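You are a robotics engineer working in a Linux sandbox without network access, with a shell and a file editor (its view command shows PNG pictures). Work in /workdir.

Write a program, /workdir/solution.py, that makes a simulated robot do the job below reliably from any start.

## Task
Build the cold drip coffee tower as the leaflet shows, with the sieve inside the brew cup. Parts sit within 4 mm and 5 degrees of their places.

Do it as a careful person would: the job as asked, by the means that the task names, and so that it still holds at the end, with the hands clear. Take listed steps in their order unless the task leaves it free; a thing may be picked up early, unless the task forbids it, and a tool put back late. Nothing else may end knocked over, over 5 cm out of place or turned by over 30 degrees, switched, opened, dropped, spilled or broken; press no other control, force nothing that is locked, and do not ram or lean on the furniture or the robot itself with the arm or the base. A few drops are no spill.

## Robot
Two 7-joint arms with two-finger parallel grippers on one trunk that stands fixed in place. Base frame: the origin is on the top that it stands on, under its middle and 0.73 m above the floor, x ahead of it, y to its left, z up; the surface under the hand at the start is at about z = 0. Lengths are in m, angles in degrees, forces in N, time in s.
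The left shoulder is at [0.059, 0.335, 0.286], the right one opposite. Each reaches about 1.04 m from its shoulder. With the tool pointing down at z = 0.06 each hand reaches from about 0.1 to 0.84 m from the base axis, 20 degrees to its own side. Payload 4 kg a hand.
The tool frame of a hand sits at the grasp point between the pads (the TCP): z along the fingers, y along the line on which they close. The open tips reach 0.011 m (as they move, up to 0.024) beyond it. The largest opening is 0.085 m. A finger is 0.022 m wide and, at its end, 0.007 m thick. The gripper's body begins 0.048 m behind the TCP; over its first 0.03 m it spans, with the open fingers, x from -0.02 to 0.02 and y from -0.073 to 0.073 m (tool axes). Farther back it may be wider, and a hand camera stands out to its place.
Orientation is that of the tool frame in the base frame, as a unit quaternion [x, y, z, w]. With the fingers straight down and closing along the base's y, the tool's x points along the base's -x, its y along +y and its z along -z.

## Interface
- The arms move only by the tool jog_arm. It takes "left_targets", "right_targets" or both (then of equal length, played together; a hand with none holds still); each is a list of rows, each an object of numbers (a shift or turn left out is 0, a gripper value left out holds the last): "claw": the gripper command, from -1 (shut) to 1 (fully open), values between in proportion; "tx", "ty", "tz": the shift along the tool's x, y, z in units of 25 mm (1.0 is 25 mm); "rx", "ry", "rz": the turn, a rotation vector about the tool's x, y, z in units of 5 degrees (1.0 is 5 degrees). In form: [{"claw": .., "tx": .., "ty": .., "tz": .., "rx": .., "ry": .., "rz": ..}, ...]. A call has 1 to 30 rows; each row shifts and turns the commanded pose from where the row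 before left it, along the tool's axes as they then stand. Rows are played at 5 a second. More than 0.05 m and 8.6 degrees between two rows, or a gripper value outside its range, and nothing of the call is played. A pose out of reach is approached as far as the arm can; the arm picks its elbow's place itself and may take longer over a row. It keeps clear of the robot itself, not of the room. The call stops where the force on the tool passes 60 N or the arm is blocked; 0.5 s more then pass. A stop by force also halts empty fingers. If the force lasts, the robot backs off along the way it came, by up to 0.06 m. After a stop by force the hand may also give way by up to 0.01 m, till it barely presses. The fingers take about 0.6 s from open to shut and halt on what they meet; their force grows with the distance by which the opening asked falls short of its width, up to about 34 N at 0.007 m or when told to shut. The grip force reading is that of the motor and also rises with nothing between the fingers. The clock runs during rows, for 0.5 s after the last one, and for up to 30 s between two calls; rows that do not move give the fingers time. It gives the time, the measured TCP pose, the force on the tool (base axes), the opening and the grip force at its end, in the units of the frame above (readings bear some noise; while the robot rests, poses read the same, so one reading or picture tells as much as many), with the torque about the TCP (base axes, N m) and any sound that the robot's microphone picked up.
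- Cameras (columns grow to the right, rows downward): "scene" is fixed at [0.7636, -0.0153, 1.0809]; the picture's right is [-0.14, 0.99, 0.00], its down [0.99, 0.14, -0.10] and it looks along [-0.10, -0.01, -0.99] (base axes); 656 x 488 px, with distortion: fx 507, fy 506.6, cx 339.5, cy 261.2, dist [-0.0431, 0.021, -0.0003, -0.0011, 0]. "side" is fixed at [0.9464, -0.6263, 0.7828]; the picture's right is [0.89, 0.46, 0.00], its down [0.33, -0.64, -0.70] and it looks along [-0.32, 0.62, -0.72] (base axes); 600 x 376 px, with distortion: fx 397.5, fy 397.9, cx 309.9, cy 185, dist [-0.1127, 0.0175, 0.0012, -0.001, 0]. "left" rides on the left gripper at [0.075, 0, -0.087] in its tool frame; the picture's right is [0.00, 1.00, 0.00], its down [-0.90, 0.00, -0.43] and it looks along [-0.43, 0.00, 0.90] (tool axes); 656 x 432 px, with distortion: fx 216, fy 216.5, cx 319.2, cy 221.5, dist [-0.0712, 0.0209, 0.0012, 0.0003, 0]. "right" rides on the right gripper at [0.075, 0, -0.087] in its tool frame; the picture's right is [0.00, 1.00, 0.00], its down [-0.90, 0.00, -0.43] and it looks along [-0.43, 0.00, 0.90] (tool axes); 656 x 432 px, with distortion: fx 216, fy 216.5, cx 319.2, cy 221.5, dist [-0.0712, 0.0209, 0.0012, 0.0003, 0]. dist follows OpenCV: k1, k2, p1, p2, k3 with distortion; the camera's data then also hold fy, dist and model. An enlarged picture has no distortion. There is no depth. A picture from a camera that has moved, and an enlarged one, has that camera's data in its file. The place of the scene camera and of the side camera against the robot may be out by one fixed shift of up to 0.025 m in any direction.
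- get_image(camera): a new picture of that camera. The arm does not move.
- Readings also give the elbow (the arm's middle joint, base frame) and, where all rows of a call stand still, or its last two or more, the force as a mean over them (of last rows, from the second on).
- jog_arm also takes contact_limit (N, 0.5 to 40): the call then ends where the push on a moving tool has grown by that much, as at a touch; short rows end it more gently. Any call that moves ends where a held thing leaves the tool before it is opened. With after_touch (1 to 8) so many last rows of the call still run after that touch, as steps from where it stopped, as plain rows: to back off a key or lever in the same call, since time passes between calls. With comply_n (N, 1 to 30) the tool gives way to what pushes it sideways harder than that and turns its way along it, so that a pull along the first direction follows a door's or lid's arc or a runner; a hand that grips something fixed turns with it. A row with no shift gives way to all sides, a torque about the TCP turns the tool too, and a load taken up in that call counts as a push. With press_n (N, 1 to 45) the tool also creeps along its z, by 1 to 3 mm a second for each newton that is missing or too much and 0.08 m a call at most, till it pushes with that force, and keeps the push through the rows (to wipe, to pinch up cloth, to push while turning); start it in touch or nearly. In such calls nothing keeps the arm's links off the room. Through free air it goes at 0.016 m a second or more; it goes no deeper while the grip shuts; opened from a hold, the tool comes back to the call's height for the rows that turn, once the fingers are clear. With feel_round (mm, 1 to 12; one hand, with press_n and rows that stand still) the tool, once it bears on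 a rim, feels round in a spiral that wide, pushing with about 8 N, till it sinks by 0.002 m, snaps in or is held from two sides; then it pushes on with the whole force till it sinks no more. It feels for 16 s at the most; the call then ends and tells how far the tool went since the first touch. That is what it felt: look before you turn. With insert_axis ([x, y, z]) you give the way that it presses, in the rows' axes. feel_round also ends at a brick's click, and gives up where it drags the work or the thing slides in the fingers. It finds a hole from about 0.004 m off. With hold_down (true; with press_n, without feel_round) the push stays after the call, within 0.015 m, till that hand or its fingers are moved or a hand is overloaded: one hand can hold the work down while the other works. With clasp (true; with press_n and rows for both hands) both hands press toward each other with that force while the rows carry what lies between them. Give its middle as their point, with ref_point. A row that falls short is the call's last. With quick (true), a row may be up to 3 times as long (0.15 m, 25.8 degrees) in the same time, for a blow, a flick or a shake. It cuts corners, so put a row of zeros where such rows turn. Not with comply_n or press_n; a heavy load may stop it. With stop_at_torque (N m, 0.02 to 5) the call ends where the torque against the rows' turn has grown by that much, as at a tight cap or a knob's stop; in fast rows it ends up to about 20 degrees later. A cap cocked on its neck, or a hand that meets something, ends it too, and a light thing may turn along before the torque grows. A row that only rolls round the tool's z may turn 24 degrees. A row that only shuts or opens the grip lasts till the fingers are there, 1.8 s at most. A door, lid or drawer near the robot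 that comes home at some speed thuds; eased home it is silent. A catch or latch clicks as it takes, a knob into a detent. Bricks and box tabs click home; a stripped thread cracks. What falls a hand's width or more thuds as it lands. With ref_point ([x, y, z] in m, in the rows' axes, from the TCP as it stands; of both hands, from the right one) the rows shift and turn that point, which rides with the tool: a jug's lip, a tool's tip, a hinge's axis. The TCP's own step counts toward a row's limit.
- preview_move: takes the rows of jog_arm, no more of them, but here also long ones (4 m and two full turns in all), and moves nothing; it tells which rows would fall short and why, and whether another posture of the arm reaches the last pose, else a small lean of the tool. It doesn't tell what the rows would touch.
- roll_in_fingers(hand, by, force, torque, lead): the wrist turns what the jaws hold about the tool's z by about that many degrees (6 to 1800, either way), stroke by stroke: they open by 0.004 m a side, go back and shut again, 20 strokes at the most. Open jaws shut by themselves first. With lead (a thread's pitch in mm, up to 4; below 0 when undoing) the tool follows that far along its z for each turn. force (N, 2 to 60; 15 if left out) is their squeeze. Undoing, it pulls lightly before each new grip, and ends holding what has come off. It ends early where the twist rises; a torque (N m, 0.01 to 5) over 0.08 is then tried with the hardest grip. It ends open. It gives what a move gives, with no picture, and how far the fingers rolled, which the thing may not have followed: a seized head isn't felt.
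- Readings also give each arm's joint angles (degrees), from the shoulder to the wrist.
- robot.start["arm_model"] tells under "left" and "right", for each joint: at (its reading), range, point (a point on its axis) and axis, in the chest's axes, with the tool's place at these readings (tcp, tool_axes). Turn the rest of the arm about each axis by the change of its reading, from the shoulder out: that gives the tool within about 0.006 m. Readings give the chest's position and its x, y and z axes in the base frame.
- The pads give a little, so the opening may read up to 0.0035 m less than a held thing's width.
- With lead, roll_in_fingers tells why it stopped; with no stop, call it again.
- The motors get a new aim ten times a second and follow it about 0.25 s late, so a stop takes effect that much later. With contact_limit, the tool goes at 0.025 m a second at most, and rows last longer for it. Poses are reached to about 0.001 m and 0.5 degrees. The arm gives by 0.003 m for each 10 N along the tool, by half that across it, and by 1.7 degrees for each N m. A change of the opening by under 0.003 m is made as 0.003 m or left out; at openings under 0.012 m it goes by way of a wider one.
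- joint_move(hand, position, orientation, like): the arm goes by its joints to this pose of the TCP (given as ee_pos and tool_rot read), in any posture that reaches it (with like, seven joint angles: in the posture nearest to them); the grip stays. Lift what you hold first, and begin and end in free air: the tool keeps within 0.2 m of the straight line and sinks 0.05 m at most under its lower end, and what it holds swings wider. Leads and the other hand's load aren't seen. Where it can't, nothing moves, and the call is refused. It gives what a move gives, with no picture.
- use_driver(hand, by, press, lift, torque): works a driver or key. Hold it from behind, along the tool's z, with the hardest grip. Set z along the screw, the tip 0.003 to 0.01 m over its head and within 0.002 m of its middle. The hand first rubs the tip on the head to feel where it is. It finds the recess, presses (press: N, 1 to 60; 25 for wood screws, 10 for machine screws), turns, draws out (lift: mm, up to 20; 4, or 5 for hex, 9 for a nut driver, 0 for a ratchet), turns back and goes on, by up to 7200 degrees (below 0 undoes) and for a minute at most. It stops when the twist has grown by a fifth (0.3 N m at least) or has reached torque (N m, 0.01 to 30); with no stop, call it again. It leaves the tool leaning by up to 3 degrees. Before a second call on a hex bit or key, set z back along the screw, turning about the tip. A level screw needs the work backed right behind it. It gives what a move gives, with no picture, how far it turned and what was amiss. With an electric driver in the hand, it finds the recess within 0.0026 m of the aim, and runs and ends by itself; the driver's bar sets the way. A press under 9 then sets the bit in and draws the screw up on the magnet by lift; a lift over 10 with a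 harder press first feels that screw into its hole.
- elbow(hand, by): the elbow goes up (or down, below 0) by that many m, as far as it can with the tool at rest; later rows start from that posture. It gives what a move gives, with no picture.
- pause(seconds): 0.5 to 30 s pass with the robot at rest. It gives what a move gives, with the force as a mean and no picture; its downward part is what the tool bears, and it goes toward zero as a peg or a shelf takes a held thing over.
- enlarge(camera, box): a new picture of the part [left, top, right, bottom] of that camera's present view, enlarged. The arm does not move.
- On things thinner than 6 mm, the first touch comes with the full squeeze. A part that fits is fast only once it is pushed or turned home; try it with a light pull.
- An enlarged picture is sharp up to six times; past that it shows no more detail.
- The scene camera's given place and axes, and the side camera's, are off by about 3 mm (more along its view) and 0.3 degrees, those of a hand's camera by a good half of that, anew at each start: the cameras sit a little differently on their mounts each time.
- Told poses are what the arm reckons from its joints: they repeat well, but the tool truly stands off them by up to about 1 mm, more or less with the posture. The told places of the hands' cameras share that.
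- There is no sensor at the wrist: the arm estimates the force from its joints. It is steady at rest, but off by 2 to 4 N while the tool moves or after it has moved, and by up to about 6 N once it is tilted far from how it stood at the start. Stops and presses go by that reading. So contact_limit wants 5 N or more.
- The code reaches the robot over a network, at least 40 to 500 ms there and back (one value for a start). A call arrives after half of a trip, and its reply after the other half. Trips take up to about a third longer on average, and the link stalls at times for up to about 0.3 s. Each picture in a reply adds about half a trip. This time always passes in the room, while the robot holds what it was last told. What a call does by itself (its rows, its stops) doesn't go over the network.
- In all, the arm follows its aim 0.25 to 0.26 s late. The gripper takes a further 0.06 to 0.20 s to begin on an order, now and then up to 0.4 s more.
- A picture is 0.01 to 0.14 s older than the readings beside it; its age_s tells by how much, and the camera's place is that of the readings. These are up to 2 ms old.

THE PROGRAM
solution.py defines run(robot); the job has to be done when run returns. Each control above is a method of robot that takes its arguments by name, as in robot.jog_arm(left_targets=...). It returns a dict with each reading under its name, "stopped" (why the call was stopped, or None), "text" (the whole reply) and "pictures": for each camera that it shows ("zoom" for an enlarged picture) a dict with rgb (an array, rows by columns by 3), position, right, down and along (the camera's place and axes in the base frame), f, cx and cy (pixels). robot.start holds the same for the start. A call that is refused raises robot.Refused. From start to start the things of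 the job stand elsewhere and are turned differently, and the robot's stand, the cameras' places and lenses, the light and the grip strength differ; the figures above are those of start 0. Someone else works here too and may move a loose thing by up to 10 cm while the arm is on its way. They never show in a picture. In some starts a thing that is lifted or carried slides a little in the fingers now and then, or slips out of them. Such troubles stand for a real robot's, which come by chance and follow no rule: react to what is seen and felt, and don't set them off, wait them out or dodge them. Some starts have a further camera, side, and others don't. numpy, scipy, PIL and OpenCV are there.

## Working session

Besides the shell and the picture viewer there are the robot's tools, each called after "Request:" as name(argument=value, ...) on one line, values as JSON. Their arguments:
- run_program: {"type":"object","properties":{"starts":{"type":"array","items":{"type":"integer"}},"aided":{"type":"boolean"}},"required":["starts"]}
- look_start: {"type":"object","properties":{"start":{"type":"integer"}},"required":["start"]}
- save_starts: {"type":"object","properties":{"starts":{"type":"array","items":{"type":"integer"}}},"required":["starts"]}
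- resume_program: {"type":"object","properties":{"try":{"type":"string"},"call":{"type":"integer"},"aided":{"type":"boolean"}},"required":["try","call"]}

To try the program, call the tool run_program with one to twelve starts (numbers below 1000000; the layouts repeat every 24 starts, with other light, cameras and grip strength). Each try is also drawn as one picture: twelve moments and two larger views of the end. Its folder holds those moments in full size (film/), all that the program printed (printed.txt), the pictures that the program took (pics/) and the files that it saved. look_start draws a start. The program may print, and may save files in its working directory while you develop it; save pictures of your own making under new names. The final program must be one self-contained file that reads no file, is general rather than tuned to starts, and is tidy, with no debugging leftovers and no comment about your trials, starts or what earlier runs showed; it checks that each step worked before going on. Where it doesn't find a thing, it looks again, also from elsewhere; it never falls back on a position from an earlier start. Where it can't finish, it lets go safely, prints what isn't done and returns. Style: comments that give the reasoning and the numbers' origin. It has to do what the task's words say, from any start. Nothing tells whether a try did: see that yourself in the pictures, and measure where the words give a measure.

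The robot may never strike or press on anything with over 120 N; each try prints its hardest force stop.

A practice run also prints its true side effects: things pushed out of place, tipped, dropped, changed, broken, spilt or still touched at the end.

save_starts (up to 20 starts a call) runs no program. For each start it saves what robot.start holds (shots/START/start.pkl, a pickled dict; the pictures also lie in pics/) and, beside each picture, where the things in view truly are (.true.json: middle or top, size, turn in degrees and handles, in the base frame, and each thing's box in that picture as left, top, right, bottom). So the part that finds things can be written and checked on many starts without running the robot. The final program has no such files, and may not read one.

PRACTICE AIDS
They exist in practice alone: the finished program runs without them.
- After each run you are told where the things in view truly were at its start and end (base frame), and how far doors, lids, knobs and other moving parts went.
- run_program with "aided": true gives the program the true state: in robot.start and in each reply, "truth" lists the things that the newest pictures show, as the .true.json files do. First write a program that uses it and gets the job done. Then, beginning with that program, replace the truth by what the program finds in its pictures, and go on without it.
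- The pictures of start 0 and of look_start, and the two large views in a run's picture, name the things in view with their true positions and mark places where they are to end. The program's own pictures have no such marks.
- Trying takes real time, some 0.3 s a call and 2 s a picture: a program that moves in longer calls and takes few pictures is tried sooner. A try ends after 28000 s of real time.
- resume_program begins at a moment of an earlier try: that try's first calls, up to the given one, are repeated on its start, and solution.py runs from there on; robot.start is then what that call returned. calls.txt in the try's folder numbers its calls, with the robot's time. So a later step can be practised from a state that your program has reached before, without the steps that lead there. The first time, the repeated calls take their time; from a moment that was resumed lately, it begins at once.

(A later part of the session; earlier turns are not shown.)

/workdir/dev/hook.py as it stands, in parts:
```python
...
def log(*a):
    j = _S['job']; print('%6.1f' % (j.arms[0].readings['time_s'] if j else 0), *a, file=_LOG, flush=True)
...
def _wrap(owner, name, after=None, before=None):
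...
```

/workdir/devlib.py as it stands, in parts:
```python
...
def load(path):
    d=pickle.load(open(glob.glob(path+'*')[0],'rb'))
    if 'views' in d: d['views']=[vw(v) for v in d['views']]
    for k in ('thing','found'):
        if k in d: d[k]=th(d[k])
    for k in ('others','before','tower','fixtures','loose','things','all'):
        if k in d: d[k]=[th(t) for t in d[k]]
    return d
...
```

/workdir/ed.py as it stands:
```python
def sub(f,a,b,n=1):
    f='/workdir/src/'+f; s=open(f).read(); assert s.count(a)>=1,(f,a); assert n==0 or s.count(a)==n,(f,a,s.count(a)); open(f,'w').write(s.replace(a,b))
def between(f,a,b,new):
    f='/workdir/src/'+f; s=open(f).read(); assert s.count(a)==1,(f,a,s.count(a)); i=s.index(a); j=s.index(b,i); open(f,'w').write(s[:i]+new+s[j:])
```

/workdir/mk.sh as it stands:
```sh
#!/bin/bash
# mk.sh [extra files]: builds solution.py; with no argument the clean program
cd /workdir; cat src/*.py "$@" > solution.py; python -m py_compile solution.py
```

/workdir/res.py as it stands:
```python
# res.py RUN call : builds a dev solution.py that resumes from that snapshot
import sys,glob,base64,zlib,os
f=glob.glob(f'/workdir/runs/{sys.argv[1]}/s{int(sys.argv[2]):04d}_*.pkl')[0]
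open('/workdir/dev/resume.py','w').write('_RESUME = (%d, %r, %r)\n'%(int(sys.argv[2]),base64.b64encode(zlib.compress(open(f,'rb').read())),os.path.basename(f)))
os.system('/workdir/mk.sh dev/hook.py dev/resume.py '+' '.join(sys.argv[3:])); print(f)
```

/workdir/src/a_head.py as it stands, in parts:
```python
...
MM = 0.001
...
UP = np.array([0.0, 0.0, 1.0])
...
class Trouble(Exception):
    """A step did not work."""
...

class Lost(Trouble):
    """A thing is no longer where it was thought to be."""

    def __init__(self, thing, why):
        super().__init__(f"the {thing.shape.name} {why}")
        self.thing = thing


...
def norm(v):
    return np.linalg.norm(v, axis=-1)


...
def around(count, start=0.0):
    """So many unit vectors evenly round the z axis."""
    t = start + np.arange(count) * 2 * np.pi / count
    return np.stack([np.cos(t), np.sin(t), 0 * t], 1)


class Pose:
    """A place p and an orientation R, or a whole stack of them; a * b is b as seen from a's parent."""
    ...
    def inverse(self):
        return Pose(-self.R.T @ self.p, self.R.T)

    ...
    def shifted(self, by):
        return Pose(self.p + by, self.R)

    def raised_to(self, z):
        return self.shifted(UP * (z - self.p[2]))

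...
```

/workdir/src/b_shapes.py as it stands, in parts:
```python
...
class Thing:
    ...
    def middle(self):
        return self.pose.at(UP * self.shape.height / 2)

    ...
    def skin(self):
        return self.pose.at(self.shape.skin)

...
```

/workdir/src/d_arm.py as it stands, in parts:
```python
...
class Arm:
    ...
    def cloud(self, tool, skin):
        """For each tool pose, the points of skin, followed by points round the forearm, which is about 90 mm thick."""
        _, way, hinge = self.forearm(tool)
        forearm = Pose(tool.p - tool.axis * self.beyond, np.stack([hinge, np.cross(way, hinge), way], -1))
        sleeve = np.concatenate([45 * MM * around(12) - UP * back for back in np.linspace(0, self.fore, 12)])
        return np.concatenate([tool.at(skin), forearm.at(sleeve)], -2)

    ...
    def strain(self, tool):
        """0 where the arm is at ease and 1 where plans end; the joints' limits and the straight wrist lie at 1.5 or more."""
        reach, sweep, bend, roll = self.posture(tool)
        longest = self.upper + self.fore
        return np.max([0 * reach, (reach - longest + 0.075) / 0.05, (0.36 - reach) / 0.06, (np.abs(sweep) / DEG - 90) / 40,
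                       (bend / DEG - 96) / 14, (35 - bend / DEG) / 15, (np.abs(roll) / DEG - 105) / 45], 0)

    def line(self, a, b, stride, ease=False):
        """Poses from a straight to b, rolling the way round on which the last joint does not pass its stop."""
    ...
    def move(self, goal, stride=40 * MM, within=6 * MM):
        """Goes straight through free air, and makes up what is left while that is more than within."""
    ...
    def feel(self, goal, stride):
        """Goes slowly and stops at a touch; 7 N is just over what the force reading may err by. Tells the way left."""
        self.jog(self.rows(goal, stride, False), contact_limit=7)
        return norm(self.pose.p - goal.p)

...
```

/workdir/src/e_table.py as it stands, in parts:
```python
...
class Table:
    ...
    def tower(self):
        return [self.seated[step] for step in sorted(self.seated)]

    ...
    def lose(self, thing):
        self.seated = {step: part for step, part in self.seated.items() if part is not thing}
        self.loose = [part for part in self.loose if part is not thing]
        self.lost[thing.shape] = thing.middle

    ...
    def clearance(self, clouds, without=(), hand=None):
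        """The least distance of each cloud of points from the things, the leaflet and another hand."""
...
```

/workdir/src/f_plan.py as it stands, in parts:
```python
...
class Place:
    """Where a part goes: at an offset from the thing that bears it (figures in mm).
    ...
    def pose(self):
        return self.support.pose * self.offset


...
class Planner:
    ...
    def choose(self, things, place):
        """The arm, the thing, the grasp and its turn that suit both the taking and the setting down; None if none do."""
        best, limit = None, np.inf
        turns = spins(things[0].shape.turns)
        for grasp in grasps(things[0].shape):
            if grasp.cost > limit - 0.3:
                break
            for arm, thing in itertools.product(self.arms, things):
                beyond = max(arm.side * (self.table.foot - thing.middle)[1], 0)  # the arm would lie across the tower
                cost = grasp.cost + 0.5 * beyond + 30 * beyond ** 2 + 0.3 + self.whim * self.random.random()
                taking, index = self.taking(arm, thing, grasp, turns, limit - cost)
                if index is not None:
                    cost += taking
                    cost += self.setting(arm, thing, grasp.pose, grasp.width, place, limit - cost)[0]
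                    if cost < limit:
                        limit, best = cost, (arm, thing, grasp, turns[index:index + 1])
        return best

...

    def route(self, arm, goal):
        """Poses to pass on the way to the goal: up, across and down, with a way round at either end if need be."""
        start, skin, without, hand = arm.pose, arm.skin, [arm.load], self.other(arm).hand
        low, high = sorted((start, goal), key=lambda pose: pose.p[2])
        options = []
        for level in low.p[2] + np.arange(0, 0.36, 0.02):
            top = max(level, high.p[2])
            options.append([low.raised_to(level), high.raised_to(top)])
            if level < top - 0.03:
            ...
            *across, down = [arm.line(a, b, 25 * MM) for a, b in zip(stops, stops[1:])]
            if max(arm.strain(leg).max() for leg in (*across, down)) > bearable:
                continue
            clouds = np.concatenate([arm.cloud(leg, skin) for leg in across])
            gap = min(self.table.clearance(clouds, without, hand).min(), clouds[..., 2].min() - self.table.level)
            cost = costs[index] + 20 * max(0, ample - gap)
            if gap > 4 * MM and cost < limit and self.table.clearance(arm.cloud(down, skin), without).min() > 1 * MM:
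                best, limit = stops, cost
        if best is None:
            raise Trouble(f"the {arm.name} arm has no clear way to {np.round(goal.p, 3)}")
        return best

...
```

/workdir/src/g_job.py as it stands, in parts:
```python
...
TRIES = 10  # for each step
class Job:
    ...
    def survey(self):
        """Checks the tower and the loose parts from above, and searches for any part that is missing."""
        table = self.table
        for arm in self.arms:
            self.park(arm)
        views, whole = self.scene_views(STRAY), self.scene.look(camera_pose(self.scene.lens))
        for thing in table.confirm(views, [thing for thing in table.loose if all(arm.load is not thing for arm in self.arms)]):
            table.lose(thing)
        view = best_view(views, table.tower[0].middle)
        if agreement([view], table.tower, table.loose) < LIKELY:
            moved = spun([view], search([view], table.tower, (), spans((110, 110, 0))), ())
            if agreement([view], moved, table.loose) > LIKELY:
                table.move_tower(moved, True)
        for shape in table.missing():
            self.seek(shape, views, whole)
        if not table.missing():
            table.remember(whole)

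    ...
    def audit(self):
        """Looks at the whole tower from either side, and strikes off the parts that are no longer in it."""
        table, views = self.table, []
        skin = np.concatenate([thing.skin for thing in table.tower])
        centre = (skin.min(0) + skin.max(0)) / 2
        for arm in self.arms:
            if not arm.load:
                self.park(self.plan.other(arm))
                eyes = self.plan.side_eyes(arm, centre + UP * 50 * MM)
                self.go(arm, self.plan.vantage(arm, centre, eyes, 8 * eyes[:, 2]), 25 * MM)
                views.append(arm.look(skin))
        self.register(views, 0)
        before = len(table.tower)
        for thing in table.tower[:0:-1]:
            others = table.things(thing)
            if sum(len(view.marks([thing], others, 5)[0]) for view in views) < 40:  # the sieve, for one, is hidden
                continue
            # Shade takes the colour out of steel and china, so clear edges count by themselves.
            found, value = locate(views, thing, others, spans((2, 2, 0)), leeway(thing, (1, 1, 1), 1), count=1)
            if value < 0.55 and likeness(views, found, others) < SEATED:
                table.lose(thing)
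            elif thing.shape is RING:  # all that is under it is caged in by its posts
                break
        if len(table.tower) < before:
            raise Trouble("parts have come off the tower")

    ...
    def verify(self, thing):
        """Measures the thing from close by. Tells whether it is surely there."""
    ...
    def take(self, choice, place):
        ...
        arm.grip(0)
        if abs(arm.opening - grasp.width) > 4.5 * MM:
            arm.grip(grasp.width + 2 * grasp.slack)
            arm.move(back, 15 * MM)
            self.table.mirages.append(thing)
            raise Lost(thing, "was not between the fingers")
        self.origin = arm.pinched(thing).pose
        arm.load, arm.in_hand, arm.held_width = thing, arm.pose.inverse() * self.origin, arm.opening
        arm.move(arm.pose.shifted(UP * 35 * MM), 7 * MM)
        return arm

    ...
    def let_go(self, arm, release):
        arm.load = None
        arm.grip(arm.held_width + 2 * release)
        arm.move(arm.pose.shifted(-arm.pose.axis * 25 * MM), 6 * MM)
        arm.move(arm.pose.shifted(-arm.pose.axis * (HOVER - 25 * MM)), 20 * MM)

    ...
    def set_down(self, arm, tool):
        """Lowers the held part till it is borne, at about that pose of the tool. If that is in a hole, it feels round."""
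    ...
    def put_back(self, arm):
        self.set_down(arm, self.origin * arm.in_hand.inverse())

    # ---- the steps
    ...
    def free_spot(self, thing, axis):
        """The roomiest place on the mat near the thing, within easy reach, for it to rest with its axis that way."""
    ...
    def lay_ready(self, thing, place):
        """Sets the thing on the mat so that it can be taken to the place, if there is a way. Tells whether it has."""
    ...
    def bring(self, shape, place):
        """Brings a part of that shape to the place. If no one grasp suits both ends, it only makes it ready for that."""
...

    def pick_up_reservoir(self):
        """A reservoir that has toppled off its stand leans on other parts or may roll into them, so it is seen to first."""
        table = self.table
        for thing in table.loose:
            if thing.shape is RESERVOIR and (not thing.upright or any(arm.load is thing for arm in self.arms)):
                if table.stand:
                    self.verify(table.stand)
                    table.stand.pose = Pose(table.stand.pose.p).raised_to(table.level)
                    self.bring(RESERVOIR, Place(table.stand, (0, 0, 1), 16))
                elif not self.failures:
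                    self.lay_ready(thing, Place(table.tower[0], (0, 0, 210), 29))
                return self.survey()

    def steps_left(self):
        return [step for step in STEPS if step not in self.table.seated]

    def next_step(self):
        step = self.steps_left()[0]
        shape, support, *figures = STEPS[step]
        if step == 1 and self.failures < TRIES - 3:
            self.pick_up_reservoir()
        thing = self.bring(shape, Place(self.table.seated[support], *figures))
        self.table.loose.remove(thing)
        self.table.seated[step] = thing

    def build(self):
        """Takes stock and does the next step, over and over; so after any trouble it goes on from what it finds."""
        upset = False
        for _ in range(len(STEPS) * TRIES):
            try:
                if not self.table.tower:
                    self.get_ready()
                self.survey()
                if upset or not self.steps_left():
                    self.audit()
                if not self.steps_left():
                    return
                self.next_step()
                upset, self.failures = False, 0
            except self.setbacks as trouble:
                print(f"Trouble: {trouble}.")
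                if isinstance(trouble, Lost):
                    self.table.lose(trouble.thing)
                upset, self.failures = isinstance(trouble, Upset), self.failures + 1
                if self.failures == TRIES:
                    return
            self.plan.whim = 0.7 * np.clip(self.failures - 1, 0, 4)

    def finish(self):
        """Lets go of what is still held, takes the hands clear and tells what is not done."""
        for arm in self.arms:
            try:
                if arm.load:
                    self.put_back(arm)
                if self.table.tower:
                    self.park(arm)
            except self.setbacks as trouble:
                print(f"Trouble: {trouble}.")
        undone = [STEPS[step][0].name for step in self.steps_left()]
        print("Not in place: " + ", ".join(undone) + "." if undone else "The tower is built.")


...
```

```bash
cd /workdir; cp -r src old/src_033; cat ed.py; cat > e1.py <<'E'
from ed import *
sub('src/a_head.py', '''class Lost(Trouble):''', '''class Wrecked(Trouble):
    """The tower has come apart, and more handling would only knock down what is left."""


class Lost(Trouble):''')

sub('src/f_plan.py', '''    def route(self, arm, goal):''', '''    def way_out(self, arm):
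        """Poses that take a part just gripped clear: a lift or, where a ring overhangs it, a pull out from under that."""
        def cost(stops):
            legs = [arm.line(a, b, 8 * MM)[1:] for a, b in zip([arm.pose, *stops], stops)]
            gap = self.table.clearance(np.concatenate([arm.cloud(leg, arm.skin) for leg in legs]), [arm.load]).min()
            return norm(stops[1].p - arm.pose.p) - 30 * min(gap, 6 * MM) + max(arm.strain(stops[1]) - 1, 0)

        offs = (arm.load.skin - self.table.foot) * (1, 1, 0)
        roofed = any(part.shape is RING and part.middle[2] > arm.load.middle[2] + 20 * MM for part in self.table.tower)
        if not roofed or norm(offs).min() > RING.radius + 6 * MM:
            return [arm.pose.shifted(UP * 35 * MM)]  # out of the deepest fixture, which is 30 mm
        pulls = [way * (RING.radius + 15 * MM - np.min(offs @ way)) for way in around(24)]
        lifts = [arm.pose.shifted(UP * lift * MM) for lift in (12, 24, 35)]
        return min(([lift, lift.shifted(pull)] for lift in lifts for pull in pulls if norm(pull) < 0.15), key=cost)

    def route(self, arm, goal):''')
between('src/f_plan.py', '''        best, limit = None, np.inf
        for index in np.argsort(costs):
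            if costs[index] >= limit:''', '''        if best is None:
            raise Trouble(f"the {arm.name} arm has no clear way''', '''        at_start = self.table.clearance(arm.cloud(start, skin), without)
        best, limit = None, np.inf
        for index in np.argsort(costs):
            if costs[index] >= limit:
                break
            stops = options[index] + [goal]
            up, *across, down = [arm.line(a, b, 25 * MM) for a, b in zip([start, *stops], stops)]
            if max(arm.strain(leg).max() for leg in (*across, down)) > bearable:
                continue
            clouds = np.concatenate([arm.cloud(leg, skin) for leg in across])
            gap = min(self.table.clearance(clouds, without, hand).min(), clouds[..., 2].min() - self.table.level)
            cost = costs[index] + 20 * max(0, ample - gap)
            if gap > 4 * MM and cost < limit and self.table.clearance(arm.cloud(down, skin), without).min() > 1 * MM:
                # A tight way up is the last resort, but it is the only way for a part that is still in its hole.
                cost += self.table.clearance(arm.cloud(up, skin), without).min() < min(3 * MM, at_start - 0.5 * MM)
                if cost < limit:
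                    best, limit = stops, cost
''')

sub('src/g_job.py', '''        before = len(table.tower)
''', '''        fallen = []
''')
sub('src/g_job.py', '''                table.lose(thing)
            elif thing.shape is RING:  # all that is under it is caged in by its posts
                break
        if len(table.tower) < before:
            raise Trouble("parts have come off the tower")''', '''                table.lose(thing)
                fallen.append(thing)
            elif thing.shape is RING:  # all that is under it is caged in by its posts
                break
        if any(thing.shape is RING for thing in fallen):
            table.fixtures += fallen  # they may still hang about there, so the hands keep off
            raise Wrecked("the tower has come apart")
        if fallen:
            raise Trouble("parts have come off the tower")''')
sub('src/g_job.py', '''        arm.move(arm.pose.shifted(UP * 35 * MM), 7 * MM)
        return arm''', '''        for stop in self.plan.way_out(arm):
            arm.move(stop, 7 * MM)
        return arm''')
sub('src/g_job.py', '''        self.set_down(arm, self.origin * arm.in_hand.inverse())
''', '''        """Sets the held part down where it was taken from or, if there is no way there, on a free spot as it is held."""
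        try:
            self.set_down(arm, self.origin * arm.in_hand.inverse())
        except Trouble as trouble:
            spot = arm.load and not isinstance(trouble, Upset) and self.free_spot(arm.load, arm.load.pose.axis)
            if not spot:
                raise
            self.set_down(arm, arm.pose.shifted(spot.pose.p - arm.load.pose.p))
''')
between('src/g_job.py', '''    def pick_up_reservoir(self):''', '''    def steps_left(self):''', '''    def pick_up_reservoir(self):
        """A reservoir that is off its stand leans on other parts or may topple into the tower, so it is seen to first."""
        table = self.table
        for thing in [thing for thing in table.loose if thing.shape is RESERVOIR]:
            down = not thing.upright or any(arm.load is thing for arm in self.arms)
            # A seated spout has 12 mm of play in the stand's hole.
            if table.stand and (down or norm(thing.pose.p - table.stand.pose.p) > 15 * MM):
                self.verify(table.stand)
                table.stand.pose = Pose(table.stand.pose.p).raised_to(table.level)
                self.bring(RESERVOIR, Place(table.stand, (0, 0, 1), 16))
                self.survey()
            elif down and len(table.tower) == 1 and not self.failures:
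                self.lay_ready(thing, Place(table.tower[0], (0, 0, 210), 29))
                self.survey()

''')
sub('src/g_job.py', '''        if step == 1 and self.failures < TRIES - 3:
''', '''        if step <= 5 and self.failures < TRIES - 3:  # before the first ring roofs it in
''')
sub('src/g_job.py', '''                if self.failures == TRIES:
''', '''                if self.failures == TRIES or isinstance(trouble, Wrecked):
''')
between('src/g_job.py', '''    def finish(self):''', '''        undone = ''', '''    def lower(self, arm):
        """Lowers the held part right where it is, till something bears it."""
        arm.feel(arm.pose.shifted(UP * (self.table.level - arm.load.skin[:, 2].min())), 4 * MM)
        self.let_go(arm, 4 * MM)

    def finish(self):
        """Lets go of what is still held, takes the hands clear and tells what is not done."""
        for action, arm in itertools.product((self.put_back, self.lower, self.park), self.arms):
            try:
                if self.table.tower and (arm.load or action == self.park):
                    action(arm)
            except self.setbacks as trouble:
                print(f"Trouble: {trouble}.")
''')
E
python e1.py; diff -r old/src_033 src | grep -c '^[<>]'; sed -n '/def pick_up_reservoir/,/def next_step/p' src/g_job.py; cat >> dev/hook.py <<'E'
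_wrap(Planner, 'way_out', lambda r, b, dt, self, arm: len(r) > 1 and log('  WAYOUT', [np.round((s.p - arm.pose.p) * 1000) for s in r], '%.1fs' % dt))
E
python res.py 034_start222 559
```

```text
def sub(f,a,b,n=1):
    f='/workdir/src/'+f; s=open(f).read(); assert s.count(a)>=1,(f,a); assert n==0 or s.count(a)==n,(f,a,s.count(a)); open(f,'w').write(s.replace(a,b))
def between(f,a,b,new):
    f='/workdir/src/'+f; s=open(f).read(); assert s.count(a)==1,(f,a,s.count(a)); i=s.index(a); j=s.index(b,i); open(f,'w').write(s[:i]+new+s[j:])
0
    def pick_up_reservoir(self):
        """A reservoir that has toppled off its stand leans on other parts or may roll into them, so it is seen to first."""
        table = self.table
        for thing in table.loose:
            if thing.shape is RESERVOIR and (not thing.upright or any(arm.load is thing for arm in self.arms)):
                if table.stand:
                    self.verify(table.stand)
                    table.stand.pose = Pose(table.stand.pose.p).raised_to(table.level)
                    self.bring(RESERVOIR, Place(table.stand, (0, 0, 1), 16))
                elif not self.failures:
                    self.lay_ready(thing, Place(table.tower[0], (0, 0, 210), 29))
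                return self.survey()

    def steps_left(self):
        return [step for step in STEPS if step not in self.table.seated]

    def next_step(self):
/workdir/runs/034_start222/s0559_step12.pklTraceback (most recent call last):
  File "/workdir/e1.py", line 2, in <module>
    sub('src/a_head.py', '''class Lost(Trouble):''', '''class Wrecked(Trouble):
    ~~~^^^^^^^^^^^^^^^^^^^^^^^^^^^^^^^^^^^^^^^^^^^^^^^^^^^^^^^^^^^^^^^^^^^^^^^^
        """The tower has come apart, and more handling would only knock down what is left."""
        ^^^^^^^^^^^^^^^^^^^^^^^^^^^^^^^^^^^^^^^^^^^^^^^^^^^^^^^^^^^^^^^^^^^^^^^^^^^^^^^^^^^^^
    
    
    
    
    class Lost(Trouble):''')
    ^^^^^^^^^^^^^^^^^^^^^^^^
  File "/workdir/ed.py", line 2, in sub
    f='/workdir/src/'+f; s=open(f).read(); assert s.count(a)>=1,(f,a); assert n==0 or s.count(a)==n,(f,a,s.count(a)); open(f,'w').write(s.replace(a,b))
                           ~~~~^^^
FileNotFoundError: [Errno 2] No such file or directory: '/workdir/src/src/a_head.py'
```

```bash
cd /workdir; diff -r old/src_033 src && echo "src unchanged"; grep -c way_out dev/hook.py; sed -i "s#'src/#'#g" e1.py; python e1.py; diff -r old/src_033 src | grep -c '^[<>]'; sed -n '/def pick_up_reservoir/,/def steps_left/p' src/g_job.py; sed -n '/def lower/,$p' src/g_job.py; python res.py 034_start222 559; awk 'length>128' src/*.py
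```

```text
src unchanged
1
86
    def pick_up_reservoir(self):
        """A reservoir that is off its stand leans on other parts or may topple into the tower, so it is seen to first."""
        table = self.table
        for thing in [thing for thing in table.loose if thing.shape is RESERVOIR]:
            down = not thing.upright or any(arm.load is thing for arm in self.arms)
            # A seated spout has 12 mm of play in the stand's hole.
            if table.stand and (down or norm(thing.pose.p - table.stand.pose.p) > 15 * MM):
                self.verify(table.stand)
                table.stand.pose = Pose(table.stand.pose.p).raised_to(table.level)
                self.bring(RESERVOIR, Place(table.stand, (0, 0, 1), 16))
                self.survey()
            elif down and len(table.tower) == 1 and not self.failures:
                self.lay_ready(thing, Place(table.tower[0], (0, 0, 210), 29))
                self.survey()

    def steps_left(self):
    def lower(self, arm):
        """Lowers the held part right where it is, till something bears it."""
        arm.feel(arm.pose.shifted(UP * (self.table.level - arm.load.skin[:, 2].min())), 4 * MM)
        self.let_go(arm, 4 * MM)

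    def finish(self):
        """Lets go of what is still held, takes the hands clear and tells what is not done."""
        for action, arm in itertools.product((self.put_back, self.lower, self.park), self.arms):
            try:
                if self.table.tower and (arm.load or action == self.park):
                    action(arm)
            except self.setbacks as trouble:
                print(f"Trouble: {trouble}.")
        undone = [STEPS[step][0].name for step in self.steps_left()]
        print("Not in place: " + ", ".join(undone) + "." if undone else "The tower is built.")


def run(robot):
    job = Job(robot)
    try:
        job.build()
    finally:
        job.finish()
/workdir/runs/034_start222/s0559_step12.pkl
```

```bash
cd /workdir/runs; for d in 02[4-9]_* 03*; do [ -f $d/log.txt ] && grep -H " gather " $d/log.txt | awk -v n=${d#*_start} '{printf "%s L%d: ", n, n%24; for(i=5;i<=NF;i++) printf "%s ", $i; print ""}'; done | sort -k2 | cut -c1-120; grep -h "VERIFY.*stand" */log.txt | awk '{print $3}' | sort | uniq -c;  grep -h "inspected stand" */log.txt | awk '{print $NF}' | sort | tr '\n' ' '
```

```text
120 L0: 3.7s missing [] 
72 L0: 4.0s missing [] 
96 L0: 4.3s missing [] 
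120 L0: 7.9s missing ['reservoir'] 
96 L0: 8.6s missing ['reservoir'] 
72 L0: 9.3s missing ['reservoir'] 
120 L0: missing ['dish'] 
120 L0: missing ['dish'] 
120 L0: missing ['dish'] 
120 L0: missing ['dish'] 
120 L0: missing ['dish'] 
120 L0: missing ['dish'] 
120 L0: missing ['dish'] 
144 L0: missing ['reservoir'] stand stand [481. 139.6 8. ] tilt 0.0 
168 L0: missing ['reservoir'] stand stand [481.7 138.5 8.3] tilt 0.0 
120 L0: missing [] 
120 L0: missing [] 
120 L0: missing [] 
120 L0: missing [] 
120 L0: missing [] 
120 L0: missing [] 
120 L0: missing [] 
130 L10: missing [] stand None 
59 L11: 1.5s missing [] 
107 L11: 1.6s missing [] 
83 L11: 1.9s missing [] 
107 L11: 2.2s missing [] 
107 L11: 8.2s missing ['reservoir'] 
83 L11: 9.0s missing ['reservoir'] 
59 L11: 9.3s missing ['reservoir'] 
59 L11: missing ['lid', 'short post'] 
179 L11: missing ['reservoir'] stand stand [479.7 237.9 7.7] tilt 0.0 
131 L11: missing ['reservoir'] stand stand [481. 237.8 8. ] tilt 0.0 
155 L11: missing ['reservoir'] stand stand [481. 237.8 8.4] tilt 0.0 
59 L11: missing ['ring', 'lid', 'short post', 'short post'] 
107 L11: missing ['rod'] 
107 L11: missing ['rod'] 
107 L11: missing ['rod'] 
59 L11: missing ['short post'] 
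59 L11: missing ['short post'] 
59 L11: missing ['short post'] 
107 L11: missing [] 
107 L11: missing [] 
107 L11: missing [] 
107 L11: missing [] 
107 L11: missing [] 
59 L11: missing [] 
59 L11: missing [] 
59 L11: missing [] 
59 L11: missing [] 
59 L11: missing [] 
59 L11: missing [] 
109 L13: 0.5s missing ['short post'] 
109 L13: 0.5s missing ['short post'] 
109 L13: 0.5s missing ['short post'] 
109 L13: 0.5s missing [] 
109 L13: 0.6s missing ['short post'] 
109 L13: 0.6s missing ['short post'] 
109 L13: 0.6s missing [] 
109 L13: 20.4s missing [] 
109 L13: 21.2s missing [] 
109 L13: 22.8s missing [] 
109 L13: 5.1s missing [] 
109 L13: 6.5s missing [] 
109 L13: 8.0s missing [] 
109 L13: missing ['cup', 'dish'] 
109 L13: missing ['cup'] 
109 L13: missing ['cup'] 
109 L13: missing ['cup'] 
109 L13: missing ['cup'] 
109 L13: missing ['cup'] 
109 L13: missing ['cup'] 
109 L13: missing ['cup'] 
109 L13: missing ['cup'] 
109 L13: missing ['cup'] 
109 L13: missing [] 
109 L13: missing [] 
109 L13: missing [] 
109 L13: missing [] 
109 L13: missing [] 
109 L13: missing [] 
109 L13: missing [] 
133 L13: missing [] stand None 
134 L14: missing [] stand None 
111 L15: 2.2s missing [] 
111 L15: 8.0s missing [] 
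111 L15: missing ['cup', 'dish'] 
111 L15: missing ['cup'] 
111 L15: missing ['cup'] 
111 L15: missing ['cup'] 
111 L15: missing ['cup'] 
111 L15: missing ['cup'] 
111 L15: missing ['cup'] 
111 L15: missing [] 
111 L15: missing [] 
111 L15: missing [] 
111 L15: missing [] 
111 L15: missing [] 
111 L15: missing [] 
111 L15: missing [] 
135 L15: missing [] stand stand [485.9 187.1 8.6] tilt 0.0 
136 L16: missing [] stand None 
137 L17: missing [] stand None 
138 L18: missing [] stand None 
139 L19: missing [] stand None 
140 L20: missing [] stand None 
141 L21: missing [] stand None 
142 L22: missing ['long post'] stand None 
124 L4: 1.2s missing ['cup', 'dish'] 
124 L4: 16.3s missing ['cup'] 
124 L4: 4.7s missing [] 
52 L4: 5.2s missing [] 
100 L4: 7.6s missing [] 
124 L4: 8.1s missing ['reservoir'] 
100 L4: 9.1s missing ['reservoir'] 
52 L4: 9.3s missing ['reservoir'] 
124 L4: missing ['cup'] 
124 L4: missing ['cup'] 
124 L4: missing ['cup'] 
124 L4: missing ['cup'] 
124 L4: missing ['cup'] 
124 L4: missing ['cup'] 
124 L4: missing ['cup'] 
124 L4: missing ['cup'] 
124 L4: missing ['cup'] 
124 L4: missing ['cup'] 
124 L4: missing ['cup'] 
172 L4: missing ['reservoir'] stand stand [480. 238.2 8.3] tilt 0.0 
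148 L4: missing ['reservoir'] stand stand [480.6 238. 7.9] tilt 0.0 
124 L4: missing [] 
124 L4: missing [] 
124 L4: missing [] 
124 L4: missing [] 
124 L4: missing [] 
124 L4: missing [] 
124 L4: missing [] 
222 L6: missing [] stand stand [480.7 138. 8.2] tilt 0.0 
     13 True
0.51 0.51 0.55 0.55 0.55 0.55 0.56 0.56 0.57 0.57 0.58 0.58 0.60 
```

Request:
resume_program(try="034_start222", call=559, aided=true)

```text
start 222: the program ran to its end; ended at 1354 s after 156 calls; force stops 0; side effects: none; picture: runs/036_start222/film.png
truly, at the start (base frame, m): long post middle [0.695, -0.275, 0.085], turned 90.0 degrees; short post middle [0.695, 0.225, 0.058], turned 90.0 degrees; long post middle [0.695, -0.335, 0.085], turned 90.0 degrees; short post middle [0.695, 0.285, 0.058], turned 90.0 degrees; long post middle [0.695, -0.395, 0.085], turned 90.0 degrees; short post middle [0.695, 0.345, 0.058], turned 90.0 degrees; wooden ring middle [0.525, -0.345, 0.023], turned 90.0 degrees; wooden ring middle [0.525, 0.295, 0.023], turned 90.0 degrees; small carafe middle [0.478, -0.215, 0.049], turned -158.0 degrees; steel brew cup middle [0.59, -0.19, 0.038], turned 90.0 degrees; coffee sieve middle [0.702, -0.107, 0.03], turned -82.0 degrees; white drip dish middle [0.585, 0.151, 0.019], turned -155.0 degrees; blue water reservoir middle [0.483, 0.102, 0.06], turned 14.0 degrees; reservoir lid middle [0.683, 0.113, 0.018], turned 1.0 degrees; brass valve rod middle [0.704, 0.026, 0.057], turned 90.0 degrees; tower base middle [0.55, -0.025, 0.021], turned 90.0 degrees
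truly, at the end (base frame, m): long post middle [0.58, -0.077, 0.09], turned 83.0 degrees; short post middle [0.58, -0.077, 0.202], turned 22.0 degrees; long post middle [0.49, -0.025, 0.09], turned 120.0 degrees; short post middle [0.58, 0.027, 0.202], turned 30.0 degrees; long post middle [0.58, 0.027, 0.09], turned 165.0 degrees; short post middle [0.49, -0.025, 0.202], turned 53.0 degrees; wooden ring middle [0.55, -0.025, 0.148], turned -150.0 degrees; wooden ring middle [0.55, -0.025, 0.242], turned -150.0 degrees; small carafe middle [0.55, -0.025, 0.069], turned -143.0 degrees; steel brew cup middle [0.55, -0.025, 0.15], turned 113.0 degrees; coffee sieve middle [0.551, -0.025, 0.146], turned -66.0 degrees; white drip dish middle [0.55, -0.025, 0.184], turned -170.0 degrees; blue water reservoir middle [0.55, -0.025, 0.269], turned 139.0 degrees; reservoir lid middle [0.55, -0.025, 0.324], turned 16.0 degrees; brass valve rod middle [0.55, -0.025, 0.302], turned 120.0 degrees
The tower is built.
```

```bash
cd /workdir/runs; grep -E "WAYOUT|TROUBLE|CHOOSE|PLACED" 036_start222/log.txt | cut -c1-200; for d in *_start135; do grep -A4 " gather " $d/log.txt | cut -c1-120; grep -E "reservoir" $d/log.txt | grep -E "CHOOSE|TRUTH|inspected" | cut -c1-160; done; cd ..; python - <<'E'
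import json,glob
seen={}
for f in sorted(glob.glob('shots/*/pics/000_scene.true.json'))+sorted(glob.glob('shots/*/pics/*scene*.true.json')):
    n=int(f.split('/')[1])
    if n%24 in seen: continue
    t=json.load(open(f)); t=t['things'] if isinstance(t,dict) else t
    seen[n%24]=[(x['name'],[round(v,3) for v in x.get('centre',[])],x.get('tilt')) for x in t if 'reservoir' in x['name'] and 'lid' not in x['name'] or 'stand' in x['name'] or x['name']=='tower base']
for k in sorted(seen): print(k,seen[k])
E
```

```text
1052.3 CHOOSE ('right', 'reservoir [484.2 103.7  18.2] tilt 55.5', 'tilt 75', array([-3.88,  0.  , 51.04]), 'slack', 0.008, 'cost 6.67') 3.1s
1089.4   WAYOUT [array([ 0.,  0., 24.]), array([-14.,  51.,  24.])] 0.4s
1146.2 PLACED reservoir [550.1 -25.3 218.2] tilt 0.0 off [ 0.04 -0.2 ] cpu 12 real 1149
1160.8 CHOOSE ('left', 'lid [681.4 111.2   8.2] tilt 0.0', 'tilt 22', array([ 1.51,  0.  , 30.23]), 'slack', 0.008, 'cost 3.39') 2.6s
1227.0 PLACED lid [550.4 -24.2 315.2] tilt 0.0 off [0.3  0.82] cpu 9 real 1240
1238.5 CHOOSE ('left', 'rod [702.   26.    8.2] tilt 0.0', 'tilt 30', array([  4.72,   0.  , 109.68]), 'slack', 0.008, 'cost 3.31') 3.6s
1318.5 PLACED rod [550.4 -24.4 253.2] tilt 0.0 off [0.29 0.67] cpu 10 real 1330
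  68.5 gather 7.8s missing [] stand stand [485.9 187.1   8.6] tilt 0.0
  68.5     ring [523.6 345.4  13.1] tilt 0.0 0.90
  68.5     ring [ 524.5 -295.1   17.1] tilt 0.0 0.84
  68.5     reservoir [480.4 189.7   8.6] tilt 0.0 0.78
  68.5     carafe [ 462.3 -168.5    8.6] tilt 0.0 0.87
 821.7 CHOOSE ('left', 'reservoir [480.5 189.1   8.6] tilt 0.0', 'tilt 8', array([ 0.56,  0.  , 92.98]), 'slack', 0.008, 'cost 0.69') 0.3s
 828.6   inspected reservoir [479.6 189.8  10.4] tilt 0.1 0.80
0 [('blue water reservoir', [0.567, 0.088, 0.041], 81), ('tower base', [0.55, -0.025, 0.021], 0)]
1 [('blue water reservoir', [0.48, 0.24, 0.061], 0)]
2 [('blue water reservoir', [0.48, 0.14, 0.061], 0)]
3 [('blue water reservoir', [0.517, 0.137, 0.061], 3)]
4 [('blue water reservoir', [0.502, 0.167, 0.047], 58), ('tower base', [0.55, 0.075, 0.021], 0)]
5 [('blue water reservoir', [0.483, 0.203, 0.061], 3)]
6 [('blue water reservoir', [0.483, 0.101, 0.06], 5), ('tower base', [0.55, -0.025, 0.021], 0)]
7 [('blue water reservoir', [0.48, 0.24, 0.061], 0)]
8 [('blue water reservoir', [0.48, 0.14, 0.061], 0), ('tower base', [0.55, -0.025, 0.021], 0)]
9 [('blue water reservoir', [0.546, 0.122, 0.06], 0)]
10 [('blue water reservoir', [0.48, 0.14, 0.061], 0)]
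11 [('blue water reservoir', [0.578, 0.182, 0.037], 90), ('tower base', [0.55, 0.075, 0.021], 0)]
12 [('blue water reservoir', [0.48, 0.09, 0.061], 0)]
13 [('blue water reservoir', [0.478, 0.228, 0.061], 0), ('tower base', [0.55, 0.075, 0.021], 0)]
14 [('blue water reservoir', [0.48, 0.24, 0.061], 0)]
15 [('blue water reservoir', [0.48, 0.19, 0.061], 0)]
16 [('blue water reservoir', [0.48, 0.14, 0.061], 0), ('tower base', [0.55, -0.025, 0.021], 0)]
17 [('blue water reservoir', [0.48, 0.14, 0.061], 0)]
18 [('blue water reservoir', [0.48, 0.14, 0.061], 0)]
19 [('blue water reservoir', [0.48, 0.14, 0.061], 0)]
20 [('blue water reservoir', [0.48, 0.24, 0.061], 0)]
21 [('blue water reservoir', [0.48, 0.14, 0.061], 0), ('tower base', [0.55, -0.025, 0.021], 0)]
22 [('blue water reservoir', [0.48, 0.14, 0.061], 0)]
23 [('blue water reservoir', [0.48, 0.14, 0.061], 0), ('tower base', [0.55, -0.025, 0.021], 0)]
```

```bash
cd /workdir; cat > e1.py <<'E'
from ed import *
between('g_job.py', '''    def pick_up_reservoir(self):''', '''    def steps_left(self):''', '''    def pick_up_reservoir(self):
        """A reservoir that is off its stand leans on other parts or may topple into the tower, so it is seen to first."""
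        table, stand = self.table, self.table.stand
        for thing in [thing for thing in table.loose if thing.shape is RESERVOIR]:
            down = not thing.upright or any(arm.load is thing for arm in self.arms)
            off = stand and (down or norm(thing.pose.p - stand.pose.p) > STAND.radius)
            if off and (self.verify(stand) or down):
                stand.pose = Pose(stand.pose.p).raised_to(table.level)
                self.bring(RESERVOIR, Place(stand, (0, 0, 1), 16))
                self.survey()
            elif down and len(table.tower) == 1 and not self.failures:
                self.lay_ready(thing, Place(table.tower[0], (0, 0, 210), 29))
                self.survey()

''')
E
python e1.py; ./mk.sh dev/hook.py; cat sm.py
```

```text
# sm.py RUN : compact summary of all starts of a run
import sys,glob,re,numpy as np
for d in sorted(glob.glob(f'/workdir/runs/{sys.argv[1]}_*'),key=lambda s:int(s.split('start')[-1])):
    try: L=open(d+'/log.txt').read().split('\n')
    except OSError: continue
    pl=[l for l in L if 'PLACED' in l]
    print('==',d.split('/')[-1],len(pl),'placed',[l for l in L if 'END' in l], 'insertFalse',sum('insert False' in l for l in L))
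    last='ready'
    for l in L:
        if 'PLACED' in l: last=' '.join(l.split()[2:4]).split('[')[0]
        if re.search('TROUBLE|TEXT|Traceback|Error|insert False',l): print('   ',l[:150],'| after',last)
```

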